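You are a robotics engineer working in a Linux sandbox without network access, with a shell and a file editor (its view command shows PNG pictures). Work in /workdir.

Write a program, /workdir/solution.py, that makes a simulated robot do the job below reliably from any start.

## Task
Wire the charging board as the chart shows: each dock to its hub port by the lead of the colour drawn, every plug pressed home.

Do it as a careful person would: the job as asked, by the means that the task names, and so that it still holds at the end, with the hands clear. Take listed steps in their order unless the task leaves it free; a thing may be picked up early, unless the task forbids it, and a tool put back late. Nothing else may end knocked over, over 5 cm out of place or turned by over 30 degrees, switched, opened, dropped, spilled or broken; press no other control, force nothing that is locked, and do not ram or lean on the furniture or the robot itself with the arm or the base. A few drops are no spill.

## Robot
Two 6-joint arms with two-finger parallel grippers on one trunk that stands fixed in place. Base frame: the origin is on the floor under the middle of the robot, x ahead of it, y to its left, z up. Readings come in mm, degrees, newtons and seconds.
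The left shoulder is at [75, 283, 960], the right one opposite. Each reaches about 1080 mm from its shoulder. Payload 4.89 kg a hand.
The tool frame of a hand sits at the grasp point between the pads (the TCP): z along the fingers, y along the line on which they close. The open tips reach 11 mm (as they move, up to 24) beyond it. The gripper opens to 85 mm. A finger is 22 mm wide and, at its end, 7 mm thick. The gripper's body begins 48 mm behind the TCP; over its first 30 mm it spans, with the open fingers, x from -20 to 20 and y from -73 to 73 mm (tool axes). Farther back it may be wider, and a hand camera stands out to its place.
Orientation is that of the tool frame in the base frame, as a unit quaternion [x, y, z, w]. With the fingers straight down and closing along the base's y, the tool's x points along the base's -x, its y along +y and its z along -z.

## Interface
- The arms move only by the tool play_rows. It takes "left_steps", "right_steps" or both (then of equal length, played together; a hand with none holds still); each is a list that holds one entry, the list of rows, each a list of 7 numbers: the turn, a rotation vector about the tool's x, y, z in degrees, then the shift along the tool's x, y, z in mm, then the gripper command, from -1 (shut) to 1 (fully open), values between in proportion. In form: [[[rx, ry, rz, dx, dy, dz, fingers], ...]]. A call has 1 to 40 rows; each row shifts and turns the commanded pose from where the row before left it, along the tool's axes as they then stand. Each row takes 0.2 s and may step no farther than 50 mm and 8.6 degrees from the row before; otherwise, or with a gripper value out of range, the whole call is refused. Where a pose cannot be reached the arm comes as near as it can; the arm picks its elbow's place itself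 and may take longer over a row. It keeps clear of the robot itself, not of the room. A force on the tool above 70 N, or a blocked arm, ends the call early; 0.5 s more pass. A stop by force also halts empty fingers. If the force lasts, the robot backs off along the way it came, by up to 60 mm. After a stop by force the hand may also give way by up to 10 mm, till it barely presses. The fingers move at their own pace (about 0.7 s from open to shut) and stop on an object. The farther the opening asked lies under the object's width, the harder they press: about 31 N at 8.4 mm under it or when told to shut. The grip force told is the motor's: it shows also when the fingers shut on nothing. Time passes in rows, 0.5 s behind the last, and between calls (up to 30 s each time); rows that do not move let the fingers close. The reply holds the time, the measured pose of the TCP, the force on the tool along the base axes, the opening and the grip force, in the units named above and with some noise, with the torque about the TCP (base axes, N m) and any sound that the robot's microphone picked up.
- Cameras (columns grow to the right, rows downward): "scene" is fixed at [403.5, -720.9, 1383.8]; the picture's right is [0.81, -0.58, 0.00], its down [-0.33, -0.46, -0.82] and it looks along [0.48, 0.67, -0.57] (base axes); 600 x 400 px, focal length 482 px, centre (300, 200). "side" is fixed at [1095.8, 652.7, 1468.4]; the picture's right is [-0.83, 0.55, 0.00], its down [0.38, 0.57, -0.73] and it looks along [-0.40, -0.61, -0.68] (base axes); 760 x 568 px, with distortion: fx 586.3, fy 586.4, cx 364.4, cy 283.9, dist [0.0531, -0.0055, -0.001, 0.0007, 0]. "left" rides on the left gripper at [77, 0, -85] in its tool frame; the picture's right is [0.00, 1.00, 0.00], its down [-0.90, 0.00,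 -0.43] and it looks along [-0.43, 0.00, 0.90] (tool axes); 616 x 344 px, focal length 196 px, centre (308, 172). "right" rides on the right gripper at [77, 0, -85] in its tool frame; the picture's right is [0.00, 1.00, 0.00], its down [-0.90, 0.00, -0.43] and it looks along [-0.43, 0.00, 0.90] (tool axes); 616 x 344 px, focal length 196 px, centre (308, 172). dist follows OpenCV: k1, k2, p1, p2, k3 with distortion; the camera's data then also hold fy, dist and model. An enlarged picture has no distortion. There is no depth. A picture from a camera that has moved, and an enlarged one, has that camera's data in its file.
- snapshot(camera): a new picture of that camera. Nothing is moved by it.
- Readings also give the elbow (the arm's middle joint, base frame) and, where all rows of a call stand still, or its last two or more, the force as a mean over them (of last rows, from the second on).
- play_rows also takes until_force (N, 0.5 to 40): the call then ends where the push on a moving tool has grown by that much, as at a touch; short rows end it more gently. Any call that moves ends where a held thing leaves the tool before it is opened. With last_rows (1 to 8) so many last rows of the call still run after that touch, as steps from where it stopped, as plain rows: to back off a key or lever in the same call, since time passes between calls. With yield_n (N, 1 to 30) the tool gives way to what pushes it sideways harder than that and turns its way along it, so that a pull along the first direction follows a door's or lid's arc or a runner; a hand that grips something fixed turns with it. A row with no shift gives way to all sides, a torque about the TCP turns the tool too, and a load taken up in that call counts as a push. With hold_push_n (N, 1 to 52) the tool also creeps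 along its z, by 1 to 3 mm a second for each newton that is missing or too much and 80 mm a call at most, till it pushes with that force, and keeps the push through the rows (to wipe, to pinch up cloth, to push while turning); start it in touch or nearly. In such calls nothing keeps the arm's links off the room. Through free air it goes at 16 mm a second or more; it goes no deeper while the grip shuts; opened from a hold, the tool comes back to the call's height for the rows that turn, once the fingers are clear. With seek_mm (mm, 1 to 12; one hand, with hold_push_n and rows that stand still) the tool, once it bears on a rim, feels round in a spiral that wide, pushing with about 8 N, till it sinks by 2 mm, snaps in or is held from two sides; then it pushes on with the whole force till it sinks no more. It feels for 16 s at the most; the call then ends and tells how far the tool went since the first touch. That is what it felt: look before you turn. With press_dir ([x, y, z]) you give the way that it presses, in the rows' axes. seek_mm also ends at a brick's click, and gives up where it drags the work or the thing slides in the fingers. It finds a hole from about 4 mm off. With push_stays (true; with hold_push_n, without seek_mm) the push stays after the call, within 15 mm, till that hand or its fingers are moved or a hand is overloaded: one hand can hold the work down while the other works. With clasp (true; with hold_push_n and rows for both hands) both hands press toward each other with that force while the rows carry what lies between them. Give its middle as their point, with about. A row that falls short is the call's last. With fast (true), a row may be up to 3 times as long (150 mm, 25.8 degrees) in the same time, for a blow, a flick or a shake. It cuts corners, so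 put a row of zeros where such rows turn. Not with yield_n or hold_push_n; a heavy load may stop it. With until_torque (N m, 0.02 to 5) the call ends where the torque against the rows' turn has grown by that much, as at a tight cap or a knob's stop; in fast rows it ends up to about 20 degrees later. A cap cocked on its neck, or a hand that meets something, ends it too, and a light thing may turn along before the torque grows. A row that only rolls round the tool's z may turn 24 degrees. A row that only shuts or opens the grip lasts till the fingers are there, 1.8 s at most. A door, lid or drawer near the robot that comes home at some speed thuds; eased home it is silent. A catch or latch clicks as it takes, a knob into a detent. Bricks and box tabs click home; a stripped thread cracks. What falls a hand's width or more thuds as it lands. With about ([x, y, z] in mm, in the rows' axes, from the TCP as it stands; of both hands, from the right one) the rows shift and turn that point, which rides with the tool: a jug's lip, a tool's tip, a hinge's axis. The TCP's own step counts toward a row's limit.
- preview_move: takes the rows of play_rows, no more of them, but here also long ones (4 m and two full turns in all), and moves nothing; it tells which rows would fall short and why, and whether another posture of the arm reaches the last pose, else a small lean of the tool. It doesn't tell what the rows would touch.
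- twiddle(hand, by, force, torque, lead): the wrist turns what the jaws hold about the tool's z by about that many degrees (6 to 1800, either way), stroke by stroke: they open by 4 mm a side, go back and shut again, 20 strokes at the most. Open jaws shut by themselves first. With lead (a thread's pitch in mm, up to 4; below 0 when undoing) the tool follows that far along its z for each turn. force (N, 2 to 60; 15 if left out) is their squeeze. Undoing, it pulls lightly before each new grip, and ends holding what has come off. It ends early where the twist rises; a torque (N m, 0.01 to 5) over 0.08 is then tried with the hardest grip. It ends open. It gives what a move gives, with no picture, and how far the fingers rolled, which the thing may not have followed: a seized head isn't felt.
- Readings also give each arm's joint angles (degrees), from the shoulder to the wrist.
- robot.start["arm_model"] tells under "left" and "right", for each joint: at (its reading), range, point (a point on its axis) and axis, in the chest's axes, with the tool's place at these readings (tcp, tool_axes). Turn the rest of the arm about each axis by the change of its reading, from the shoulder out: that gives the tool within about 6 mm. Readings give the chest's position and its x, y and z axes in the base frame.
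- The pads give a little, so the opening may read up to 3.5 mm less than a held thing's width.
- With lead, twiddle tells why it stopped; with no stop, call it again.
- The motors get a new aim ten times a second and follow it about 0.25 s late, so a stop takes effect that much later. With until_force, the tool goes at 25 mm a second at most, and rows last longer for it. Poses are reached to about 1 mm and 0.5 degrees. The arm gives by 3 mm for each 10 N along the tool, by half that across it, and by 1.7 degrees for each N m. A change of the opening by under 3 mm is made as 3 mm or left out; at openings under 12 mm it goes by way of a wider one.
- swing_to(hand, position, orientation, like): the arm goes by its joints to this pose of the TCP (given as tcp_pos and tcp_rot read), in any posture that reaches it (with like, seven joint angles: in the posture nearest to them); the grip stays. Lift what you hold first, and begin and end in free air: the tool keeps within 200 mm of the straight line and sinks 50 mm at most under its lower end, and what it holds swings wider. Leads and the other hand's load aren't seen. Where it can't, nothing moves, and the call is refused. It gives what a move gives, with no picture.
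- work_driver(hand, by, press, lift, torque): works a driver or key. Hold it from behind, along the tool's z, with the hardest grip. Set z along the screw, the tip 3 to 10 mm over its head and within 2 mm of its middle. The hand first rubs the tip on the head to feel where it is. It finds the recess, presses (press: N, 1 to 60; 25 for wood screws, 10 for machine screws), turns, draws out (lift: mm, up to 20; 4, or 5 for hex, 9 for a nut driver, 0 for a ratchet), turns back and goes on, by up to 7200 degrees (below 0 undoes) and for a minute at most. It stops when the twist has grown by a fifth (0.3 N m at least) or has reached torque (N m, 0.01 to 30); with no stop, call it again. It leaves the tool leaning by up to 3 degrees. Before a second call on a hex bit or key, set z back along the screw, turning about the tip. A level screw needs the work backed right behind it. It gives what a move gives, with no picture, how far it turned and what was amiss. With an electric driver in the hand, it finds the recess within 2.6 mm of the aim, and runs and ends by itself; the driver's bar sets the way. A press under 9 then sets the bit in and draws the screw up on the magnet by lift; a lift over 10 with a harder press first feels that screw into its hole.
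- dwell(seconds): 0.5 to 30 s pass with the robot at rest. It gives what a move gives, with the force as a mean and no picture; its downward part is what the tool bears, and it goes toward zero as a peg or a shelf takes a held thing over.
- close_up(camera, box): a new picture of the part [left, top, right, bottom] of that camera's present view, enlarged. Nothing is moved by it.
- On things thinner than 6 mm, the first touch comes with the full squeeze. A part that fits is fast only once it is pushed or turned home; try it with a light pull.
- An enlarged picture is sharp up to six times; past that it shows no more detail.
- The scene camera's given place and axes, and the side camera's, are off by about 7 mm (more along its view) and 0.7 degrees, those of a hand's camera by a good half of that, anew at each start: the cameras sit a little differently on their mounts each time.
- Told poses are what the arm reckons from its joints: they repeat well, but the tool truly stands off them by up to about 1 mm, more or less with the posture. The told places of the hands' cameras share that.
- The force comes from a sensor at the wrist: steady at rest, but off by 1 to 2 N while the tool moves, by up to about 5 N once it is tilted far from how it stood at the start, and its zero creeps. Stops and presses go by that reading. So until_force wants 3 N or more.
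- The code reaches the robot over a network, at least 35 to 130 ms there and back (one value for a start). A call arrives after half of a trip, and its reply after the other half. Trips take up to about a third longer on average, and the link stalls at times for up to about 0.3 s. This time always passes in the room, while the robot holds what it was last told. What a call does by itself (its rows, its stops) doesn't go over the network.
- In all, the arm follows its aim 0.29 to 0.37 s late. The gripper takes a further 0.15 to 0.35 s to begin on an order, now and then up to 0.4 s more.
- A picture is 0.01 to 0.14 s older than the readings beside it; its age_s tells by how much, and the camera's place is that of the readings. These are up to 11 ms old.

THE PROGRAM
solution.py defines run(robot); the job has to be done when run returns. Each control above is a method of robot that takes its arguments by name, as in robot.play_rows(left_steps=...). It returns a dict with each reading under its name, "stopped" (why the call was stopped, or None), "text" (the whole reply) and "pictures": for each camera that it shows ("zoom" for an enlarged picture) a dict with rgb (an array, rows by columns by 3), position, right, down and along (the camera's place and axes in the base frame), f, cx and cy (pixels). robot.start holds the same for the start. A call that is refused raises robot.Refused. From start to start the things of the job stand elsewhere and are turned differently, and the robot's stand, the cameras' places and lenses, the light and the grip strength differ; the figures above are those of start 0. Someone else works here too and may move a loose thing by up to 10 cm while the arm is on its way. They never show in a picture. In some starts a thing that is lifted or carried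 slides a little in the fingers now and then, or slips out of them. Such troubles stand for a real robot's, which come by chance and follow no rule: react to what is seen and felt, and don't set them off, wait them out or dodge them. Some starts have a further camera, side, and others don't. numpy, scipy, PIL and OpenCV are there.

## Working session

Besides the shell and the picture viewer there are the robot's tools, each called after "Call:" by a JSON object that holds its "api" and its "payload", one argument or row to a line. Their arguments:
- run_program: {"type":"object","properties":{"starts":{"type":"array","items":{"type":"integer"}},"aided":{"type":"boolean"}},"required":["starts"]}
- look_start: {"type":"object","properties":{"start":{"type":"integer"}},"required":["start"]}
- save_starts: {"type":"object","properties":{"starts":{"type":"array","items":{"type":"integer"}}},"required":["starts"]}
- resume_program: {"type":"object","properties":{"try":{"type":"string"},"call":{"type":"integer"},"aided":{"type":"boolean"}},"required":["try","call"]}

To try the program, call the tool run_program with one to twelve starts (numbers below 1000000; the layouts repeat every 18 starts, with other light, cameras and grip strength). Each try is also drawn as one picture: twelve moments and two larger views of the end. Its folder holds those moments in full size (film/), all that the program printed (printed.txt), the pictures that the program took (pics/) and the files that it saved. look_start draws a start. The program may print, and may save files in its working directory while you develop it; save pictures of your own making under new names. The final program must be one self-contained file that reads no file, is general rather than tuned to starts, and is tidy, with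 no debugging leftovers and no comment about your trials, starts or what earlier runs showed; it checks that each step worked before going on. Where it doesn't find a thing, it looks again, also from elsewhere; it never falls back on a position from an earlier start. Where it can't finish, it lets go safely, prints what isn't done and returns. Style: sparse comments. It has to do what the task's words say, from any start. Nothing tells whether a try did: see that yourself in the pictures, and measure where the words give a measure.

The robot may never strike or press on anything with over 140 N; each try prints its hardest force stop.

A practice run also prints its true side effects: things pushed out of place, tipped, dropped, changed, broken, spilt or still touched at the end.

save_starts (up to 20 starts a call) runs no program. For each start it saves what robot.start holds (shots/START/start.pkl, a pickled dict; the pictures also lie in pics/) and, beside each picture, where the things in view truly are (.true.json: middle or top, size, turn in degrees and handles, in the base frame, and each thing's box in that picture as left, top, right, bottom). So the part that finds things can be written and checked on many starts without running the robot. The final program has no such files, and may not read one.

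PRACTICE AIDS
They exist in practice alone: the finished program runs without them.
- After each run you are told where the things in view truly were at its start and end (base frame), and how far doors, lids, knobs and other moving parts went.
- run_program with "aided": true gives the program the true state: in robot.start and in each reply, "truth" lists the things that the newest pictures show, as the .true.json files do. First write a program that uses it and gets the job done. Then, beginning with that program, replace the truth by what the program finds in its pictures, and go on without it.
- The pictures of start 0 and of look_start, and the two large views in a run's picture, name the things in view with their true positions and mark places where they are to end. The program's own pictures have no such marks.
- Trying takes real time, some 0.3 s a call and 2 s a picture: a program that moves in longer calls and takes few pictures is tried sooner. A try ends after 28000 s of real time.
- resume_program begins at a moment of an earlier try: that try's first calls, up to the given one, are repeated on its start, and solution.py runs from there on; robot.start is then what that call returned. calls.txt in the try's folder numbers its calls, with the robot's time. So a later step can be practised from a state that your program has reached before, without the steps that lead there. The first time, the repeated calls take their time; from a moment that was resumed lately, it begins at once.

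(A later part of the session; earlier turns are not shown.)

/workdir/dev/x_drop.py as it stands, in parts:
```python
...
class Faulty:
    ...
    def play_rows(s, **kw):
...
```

View /tmp/a.png

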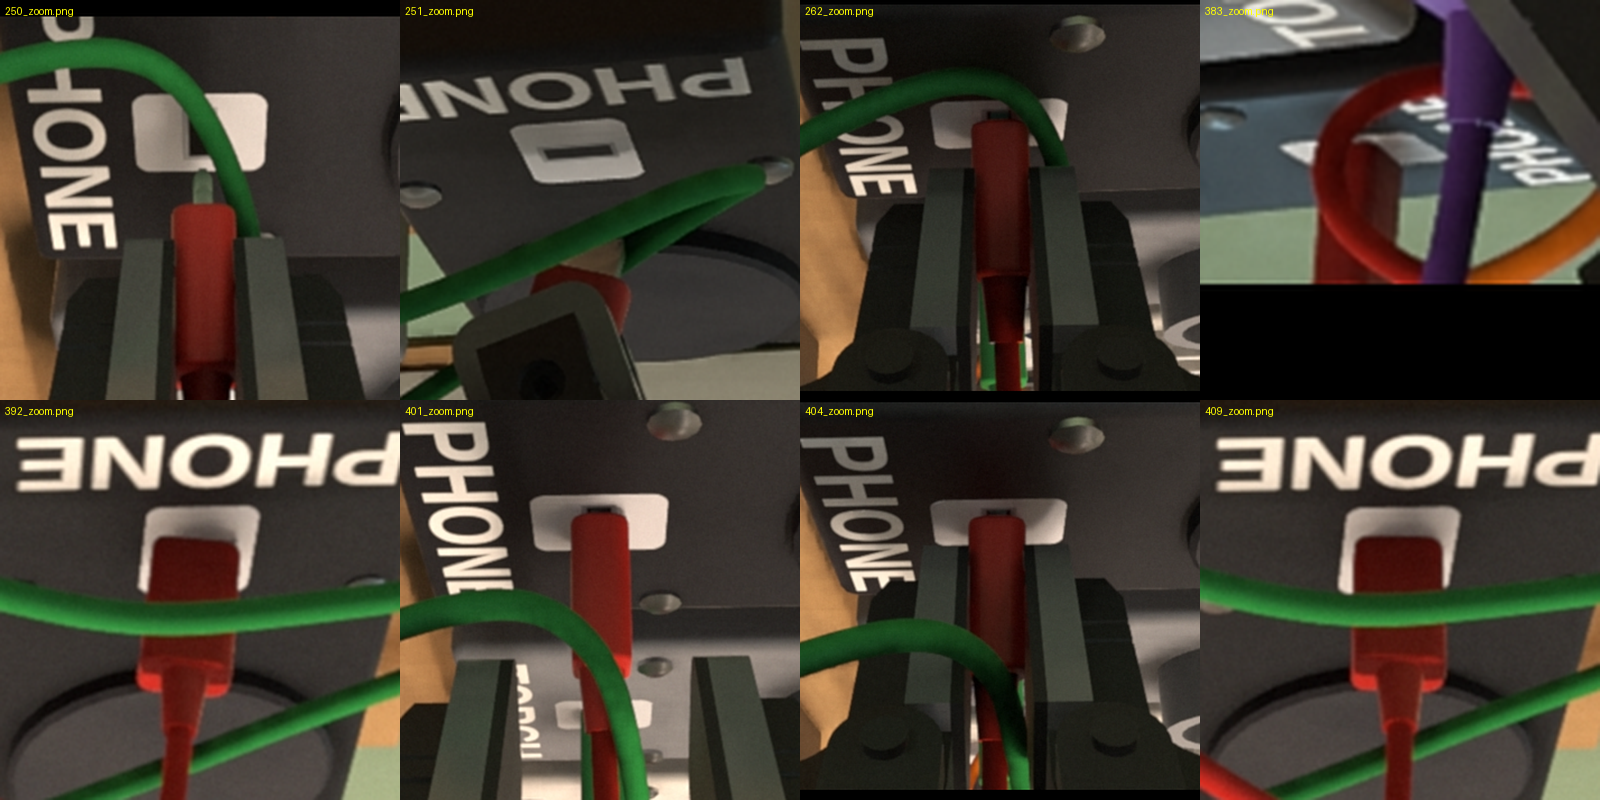

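View /tmp/b.png

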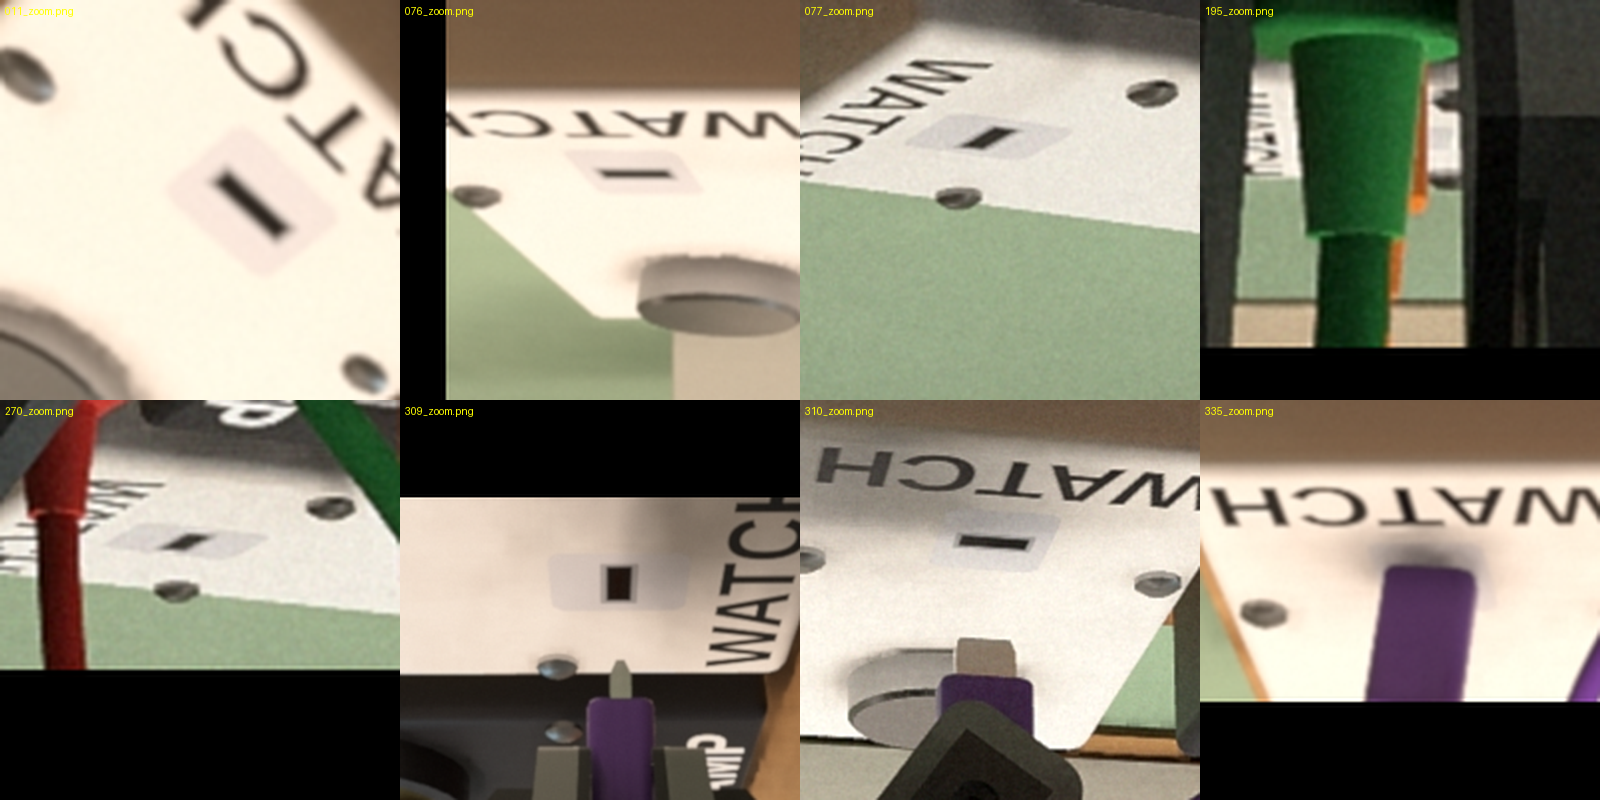

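```bash
cd /workdir && tail -30 runs/054_start7002/calls.txt | paste - - - ; ls runs/054_start7002/pics | tail -24 | paste - - - - - -; sed -n 596,810p solution.py
```

```text
342 875.9 s play_rows	343 878.2 s play_rows	344 880.2 s play_rows
345 881.5 s play_rows	346 883.1 s play_rows	347 886.9 s play_rows
348 886.9 s close_up	349 889.0 s play_rows	350 889.0 s close_up
351 892.3 s play_rows	352 892.4 s close_up	353 894.2 s play_rows
354 894.2 s close_up	355 899.2 s play_rows	356 899.3 s close_up
357 900.6 s play_rows	358 902.2 s play_rows	359 902.2 s close_up
360 904.3 s play_rows	361 905.6 s play_rows	362 908.0 s play_rows
363 912.0 s play_rows	364 912.0 s close_up	365 914.1 s play_rows
366 914.2 s close_up	367 917.5 s play_rows	368 917.5 s close_up
369 919.3 s play_rows	370 919.4 s close_up	371 922.5 s play_rows
382_zoom.json	382_zoom.png	383_zoom.json	383_zoom.png	392_zoom.json	392_zoom.png
394_zoom.json	394_zoom.png	396_zoom.json	396_zoom.png	398_zoom.json	398_zoom.png
401_zoom.json	401_zoom.png	404_zoom.json	404_zoom.png	409_zoom.json	409_zoom.png
411_zoom.json	411_zoom.png	413_zoom.json	413_zoom.png	415_zoom.json	415_zoom.png


class Cell:
    """The two arms, their cameras and what they must keep clear of."""

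    def __init__(self, robot):
        self.robot = robot
        self.arms = [Arm(name, robot.start) for name in ("right", "left")]
        self.board = shift([665, 0, 785])
        self.blocks = BLOCKS[:1]
        self.sounds = set()

    def other(self, arm):
        return self.arms[arm is self.arms[0]]

    def gap(self, tools, opening=None, strain=0):
        """The least room that arms at these poses have to the furniture and to each other; none if out of reach."""
        bodies, gaps = [], []
        for arm, tool in tools.items():
            links, excess = arm.links(tool)
            if excess > strain:
                gaps.append(-10 - excess)
            spheres = np.vstack([links, hand_spheres(tool, opening or arm.spread)])
            gaps.append((distance_to(self.blocks, place(inv(self.board), spheres[:, :3])) - spheres[:, 3]).min())
            bodies.append(spheres)
        for a, b in itertools.combinations(bodies, 2):
            gaps.append((norm(a[:, None, :3] - b[:, :3], axis=2) - a[:, 3:] - b[:, 3]).min() - 15)
        return min(gaps)

    def span(self, tools):
        """How far apart the ends of the cord in hand are; 0 if one of them is loose."""
        ends = [place(tool @ arm.hold.grip, -21 * X) for arm, tool in tools.items() if arm.hold]
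        if len(ends) == 1:
            lead = next(arm.hold.lead for arm in self.arms if arm.hold)
            ends += [place(self.board, end.socket + 33 * Z) for end in lead.ends if end.state != LOOSE]
        return norm(ends[0] - ends[-1]) if ends else 0

    def listen(self, reply):
        for line in reply["text"].splitlines():
            self.sounds |= {sound for sound in ("snap", "pop") if "heard" in line and sound in line}
        return reply

    def play(self, paths, **options):
        """Lead arms through equally long lists of poses; True if the call was stopped."""
        for first in range(0, min(map(len, paths.values())), 40):
            steps = {}
            for arm, path in paths.items():
                rows = []
                for goal in path[first:first + 40]:
                    step = [*rotvec(arm.aim, goal), *(inv(arm.aim) @ goal)[:3, 3], arm.spread / 42.5 - 1]
                    rows.append([float(value) for value in step])
                    arm.aim = goal
                steps[arm.name + "_steps"] = [rows]
            try:
                reply = self.listen(self.robot.play_rows(**steps, **options))
            except self.robot.Refused as refusal:
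                for arm in paths:
                    arm.aim = arm.tool
                raise Setback(f"a move was refused: {refusal}")
            stopped = bool(reply["stopped"])
            for arm in self.arms:
                arm.note(reply)
                astray = norm((arm.aim - arm.tool)[:3, 3]) > 5
                stopped |= astray and "out of reach" in reply["text"]
                if astray or (reply["stopped"] and arm in paths):
                    arm.aim = arm.tool
            for arm in self.arms:
                if arm.hold and arm.opening < arm.hold.kind.width - 3.8:
                    arm.hold = None
                    raise Setback("a plug has left the fingers")
            if stopped:
                return True
        return False

    @staticmethod
    def paths(stations, step=45, ease=1):
        """Rows through a list of {arm: pose}; the arms set out and arrive together."""
        ways = {arm: [arm.aim] + [station[arm] for station in stations] for arm in stations[0]}
        counts = np.max([[rows_needed(a, b, step) for a, b in zip(way, way[1:])] for way in ways.values()], axis=0)
        return {arm: track(way, counts, ease) for arm, way in ways.items()}

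    def glide(self, arm, *goals, step=45):
        if self.play(self.paths([{arm: goal} for goal in goals], step)):
            raise Setback("the arm was stopped")

    def close_in(self, arm, goal, step):
        """Go to a pose nearby, allowing for how far the fingers now stand off their aim."""
        self.glide(arm, shift(place(arm.aim, TIP * Z) - place(arm.tool, TIP * Z)) @ goal, step=step)

    def raised(self, arm, tool, goal, level, lift):
        """The pose from which a hand sets out for, or comes down on, one end of its way."""
        ends = place(inv(self.board), [arm.aim[:3, 3], goal[:3, 3]])
        if level is None and norm(ends[0, :2] - ends[1, :2]) < 25:
            level = -np.inf
        elif level is None:
            over_board = ends[:, 1].min() < 240 and ends[:, 1].max() > -240
            level = 60 if not over_board else LOW if arm.hold and not self.other(arm).hold else CLEAR
        rise = max(self.board[2, 3] + level - tool[2, 3], 0) + lift
        for inward in range(0, int(0.8 * rise) + 1, 20):
            if arm.reaches(shift([30 - inward, 0, rise]) @ tool):
                break
        return shift([-inward, 0, rise]) @ tool

    def route(self, goals, levels):
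        """Free paths to {arm: pose}, by way of higher and wider poses if need be."""
        now = {arm: arm.aim for arm in self.arms}
        longest = max(self.span(now), np.clip(self.span({**now, **goals}), SLACK, SLACK + 20)) + 5
        for (room, strain), (lift, inward, apart) in itertools.product(((12, 0), (2, 0), (2, 6)), DETOURS):
            first, last = (self.gap(tools, strain=strain) for tools in (now, {**now, **goals}))
            needed = max(min(first, last, room) - 1, -8)
            stations = [{arm: self.raised(arm, tools[arm], goal, levels.get(arm), lift) for arm, goal in goals.items()}
                        for tools in (now, goals)]
            if inward or apart:
                stations[1:1] = [{arm: shift([-inward, -arm.side * apart, 0])
                                  @ track([stations[0][arm], stations[1][arm]], [4])[quarter] for arm in goals}
                                 for quarter in (0, 2)]
            paths = self.paths(distinct(stations + [goals], now), ease=5 if any(arm.hold for arm in goals) else 1)
            rows = [{**now, **dict(zip(paths, tools))} for tools in zip(*paths.values())]
            if all(self.span(row) < longest and self.gap(row, strain=strain) > min(needed, first - 1 + 2 * i)
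                   for i, row in enumerate(rows)):
                return paths
        raise NoWay("no free way for the arms")

    def travel(self, goals, levels=None):
        """Move to {arm: pose}; back to where it began if something holds an arm up."""
        start = {arm: arm.aim for arm in goals}
        paths = self.route(goals, levels or {})
        guard = {"until_force": 15} if all(arm.hold for arm in self.arms) else {}
        if self.play(paths, **guard):
            rows = [dict(zip(paths, tools)) for tools in zip(*paths.values())]
            reached = np.argmin([sum(norm((tool - arm.tool)[:3, 3]) for arm, tool in row.items()) for row in rows])
            self.play(self.paths(rows[:reached][::-1] + [start]))
            raise Setback("the arm was stopped")

    def lower(self, arm, goal, point, heights):
        """Come down over the goal in stages; returns the sideways error that the point still has."""
        error = np.zeros(3)
        for stage, height in enumerate(heights):
            goal_here = shift(height * Z) @ goal
            self.glide(arm, shift(error + (height - heights[stage - 1]) * Z) @ arm.aim if stage else goal_here, step=15)
            error = np.clip(place(goal_here, point) - place(arm.tool, point), -3, 3) * [1, 1, 0]
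        return error

    def push(self, arm, depth, force, nudge=(0, 0, 0)):
        """Go straight down till the force has grown by so much; True if it has."""
        start = shift(nudge) @ arm.aim
        touched = self.play({arm: track([start, shift(-depth * Z) @ start], [int(depth / 3) + 1])}, until_force=force)
        if touched and norm((start - arm.tool)[:2, 3]) < 3:
            arm.aim = shift((arm.tool - start)[2, 3] * Z) @ start
        return touched

    def seek(self, arm, width):
        """Feel round for a hole under the tool."""
        self.play({arm: [arm.aim] * 2}, hold_push_n=12, seek_mm=width, press_dir=(-arm.aim[2, :3]).tolist())
        arm.aim = arm.tool

    def grip(self, arm, opening):
        arm.spread = opening
        self.play({arm: [arm.aim]})

    def wait(self, seconds):
        self.listen(self.robot.dwell(seconds=seconds))

    def look(self, arm, point, radius):
        """A picture of what lies within `radius` of the point."""
        local = place(inv(arm.tool @ arm.camera @ arm.fix), point)
        local[2] = max(local[2], 30)
        half = np.array([308, 172]) * np.clip(196 * radius / local[2] / 172, 1 / 6, 1)
        middle = np.clip([308, 172] + 196 * local[:2] / local[2], half, [616, 344] - half)
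        box = [int(round(value)) for value in (*(middle - half), *(middle + half))]
        if half[0] > 290:
            picture = self.listen(self.robot.snapshot(camera=arm.name))["pictures"][arm.name]
        else:
            picture = self.listen(self.robot.close_up(camera=arm.name, box=box))["pictures"]["zoom"]
        return View(picture, arm.fix, arm.gains)

    def resting(self, arm):
        return shift([480, -430 * arm.side, 1060]) @ leaning(0, 0)

    def travel_both(self, first, second, levels=None):
        """Move two arms to their (arm, pose) together, or else with the second one waiting aside."""
        try:
            self.travel(dict([first, second]), levels)
        except NoWay:
            if not second[0].hold:
                self.travel({second[0]: self.resting(second[0])})
            self.travel(dict([first]), levels)
            self.travel(dict([second]), levels)

    def bring(self, arm, goal, level=None):
        """Move one arm, with the other one out of its way unless that holds something."""
        other = self.other(arm)
        if other.hold or np.allclose(other.aim, self.resting(other), atol=5):
            return self.travel({arm: goal}, {arm: level})
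        self.travel_both((arm, goal), (other, self.resting(other)), {arm: level})

    def viewpoints(self, arm, point, stances, distance, others=()):
        """Those poses, one for each (yaw, lean), from which the camera can be aimed at the point."""
        spot = arm.camera[:3, 3] + distance * unit([-0.33, 0, 0.94])
        tools = [shift(point) @ leaning(*stance) @ shift(-spot) for stance in stances]
        return [tool for tool in tools if self.gap({arm: tool, **dict(others)}) > 12]


DETOURS = sorted(itertools.product((0, 70, 150), (0, 60, 120, 190), (0, 130)), key=sum)


def distinct(stations, start):
    kept = [start]
    for station in stations:
        if any(not np.allclose(goal, kept[-1][arm], atol=1e-3) for arm, goal in station.items()):
            kept.append(station)
    return kept[1:] or stations[-1:]


# ---------------------------------------------------------------- the job
```

```bash
cd /workdir && cmp solution.py dev/final_052.py && cat > solution.py <<'E'
import numpy as np
from scipy.spatial.transform import Rotation as R


def show(tag, r):
    heard = [l for l in r["text"].splitlines() if "heard" in l]
    red = [(x["centre"][2], x.get("tilt"), x.get("foot_top_z")) for x in r.get("truth", []) or []
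           if x["name"] == "red plug" and x["centre"][0] > 820]
    print(tag, r["left_tcp_pos"][2], r["left_wrist_force"][2], r["left_opening"], heard, red)


def run(robot):
    r = robot.start
    show("start", r)
    up = R.from_quat(r["left_tcp_rot"]).inv().apply([0, 0, 1])
    for i in range(16):
        row = [0, 0, 0, *map(float, 0.7 * up), -1]
        r = robot.play_rows(left_steps=[[row, [0] * 6 + [-1], [0] * 6 + [-1], [0] * 6 + [-1]]])
        show(i, r)
        if "heard" in r["text"]:
            break
E
```

```text
(no output)
```

Call:
{"api": "resume_program", "payload": {
  "try": "054_start7002",
  "call": 360,
  "aided": true
}}

```text
start 7002: the program ran to its end; ended at 923 s after 12 calls; force stops 0; side effects: cb red lead b is still touched; cb green lead is still touched; picture: runs/055_start7002/film.png
truly, at the start (base frame, mm): red lead middle [642.0, -300.0, 742.0]; red plug middle [667.0, -205.0, 744.0], turned -27.0 degrees; red plug middle [704.0, -225.0, 744.0], turned -27.0 degrees; green lead middle [716.0, 262.0, 742.0]; green plug middle [666.0, 178.0, 744.0], turned 162.0 degrees; green plug middle [706.0, 165.0, 745.0], turned 162.0 degrees; blue lead middle [949.0, -366.0, 742.0]; blue plug middle [918.0, -273.0, 744.0], turned 6.0 degrees; blue plug middle [960.0, -270.0, 744.0], turned 6.0 degrees; orange lead middle [941.0, 329.0, 742.0]; orange plug middle [948.0, 231.0, 744.0], turned -163.0 degrees; orange plug middle [989.0, 243.0, 745.0], turned -163.0 degrees; purple lead middle [851.0, 318.0, 742.0]; purple plug middle [791.0, 241.0, 744.0], turned 155.0 degrees; purple plug middle [829.0, 224.0, 744.0], turned 155.0 degrees
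truly, at the end (base frame, mm): red lead middle [803.0, 76.0, 833.0]; red plug middle [764.0, 32.0, 796.0], turned 90.0 degrees; red plug middle [864.0, 149.0, 804.0], turned 90.0 degrees; green lead middle [830.0, 125.0, 831.0]; green plug middle [764.0, 74.0, 796.0], turned 91.0 degrees; green plug middle [865.0, 70.0, 796.0], turned -91.0 degrees; blue lead middle [848.0, -93.0, 838.0]; blue plug middle [764.0, -94.0, 796.0], turned 90.0 degrees; blue plug middle [865.0, -10.0, 796.0], turned -90.0 degrees; orange lead middle [836.0, -15.0, 821.0]; orange plug middle [764.0, -10.0, 796.0], turned 90.0 degrees; orange plug middle [865.0, -90.0, 796.0], turned 1.0 degrees; purple lead middle [799.0, -103.0, 826.0]; purple plug middle [764.0, -52.0, 796.0], turned 90.0 degrees; purple plug middle [865.0, -170.0, 796.0], turned 91.0 degrees
start 812.8 3.1 8.4 [] [(797.0, 6, [777.0, 816.0])]
0 813.0 1.4 8.4 [] [(797.0, 6, [777.0, 816.0])]
1 813.0 1.2 8.4 [] [(797.0, 6, [777.0, 816.0])]
2 813.0 0.8 8.4 [] [(797.0, 6, [777.0, 816.0])]
3 813.1 -0.9 8.4 [] [(797.0, 6, [777.0, 816.0])]
4 813.2 -3.1 8.4 [] [(797.0, 6, [777.0, 816.0])]
5 813.2 -2.7 8.4 [] [(797.0, 6, [777.0, 816.0])]
6 813.2 -4.9 8.4 [] [(797.0, 6, [777.0, 816.0])]
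7 813.3 -6.5 8.4 [] [(797.0, 6, [777.0, 816.0])]
8 813.3 -6.6 8.4 [] [(797.0, 6, [778.0, 816.0])]
9 814.2 -6.9 8.4 [] [(798.0, 6, [778.0, 817.0])]
10 815.3 -7.1 8.4 [] [(799.0, 6, [779.0, 818.0])]
11 821.0 0.1 8.4 ['heard: pop'] [(804.0, 6, [785.0, 824.0])]
```

```bash
cd /workdir && cp dev/final_052.py solution.py && cmp solution.py runs/054_start7002/solution.py && echo restored && cat runs/055_start7002/printed.txt
```

```text
restored
start 812.8 3.1 8.4 [] [(797.0, 6, [777.0, 816.0])]
0 813.0 1.4 8.4 [] [(797.0, 6, [777.0, 816.0])]
1 813.0 1.2 8.4 [] [(797.0, 6, [777.0, 816.0])]
2 813.0 0.8 8.4 [] [(797.0, 6, [777.0, 816.0])]
3 813.1 -0.9 8.4 [] [(797.0, 6, [777.0, 816.0])]
4 813.2 -3.1 8.4 [] [(797.0, 6, [777.0, 816.0])]
5 813.2 -2.7 8.4 [] [(797.0, 6, [777.0, 816.0])]
6 813.2 -4.9 8.4 [] [(797.0, 6, [777.0, 816.0])]
7 813.3 -6.5 8.4 [] [(797.0, 6, [777.0, 816.0])]
8 813.3 -6.6 8.4 [] [(797.0, 6, [778.0, 816.0])]
9 814.2 -6.9 8.4 [] [(798.0, 6, [778.0, 817.0])]
10 815.3 -7.1 8.4 [] [(799.0, 6, [779.0, 818.0])]
11 821.0 0.1 8.4 ['heard: pop'] [(804.0, 6, [785.0, 824.0])]
```

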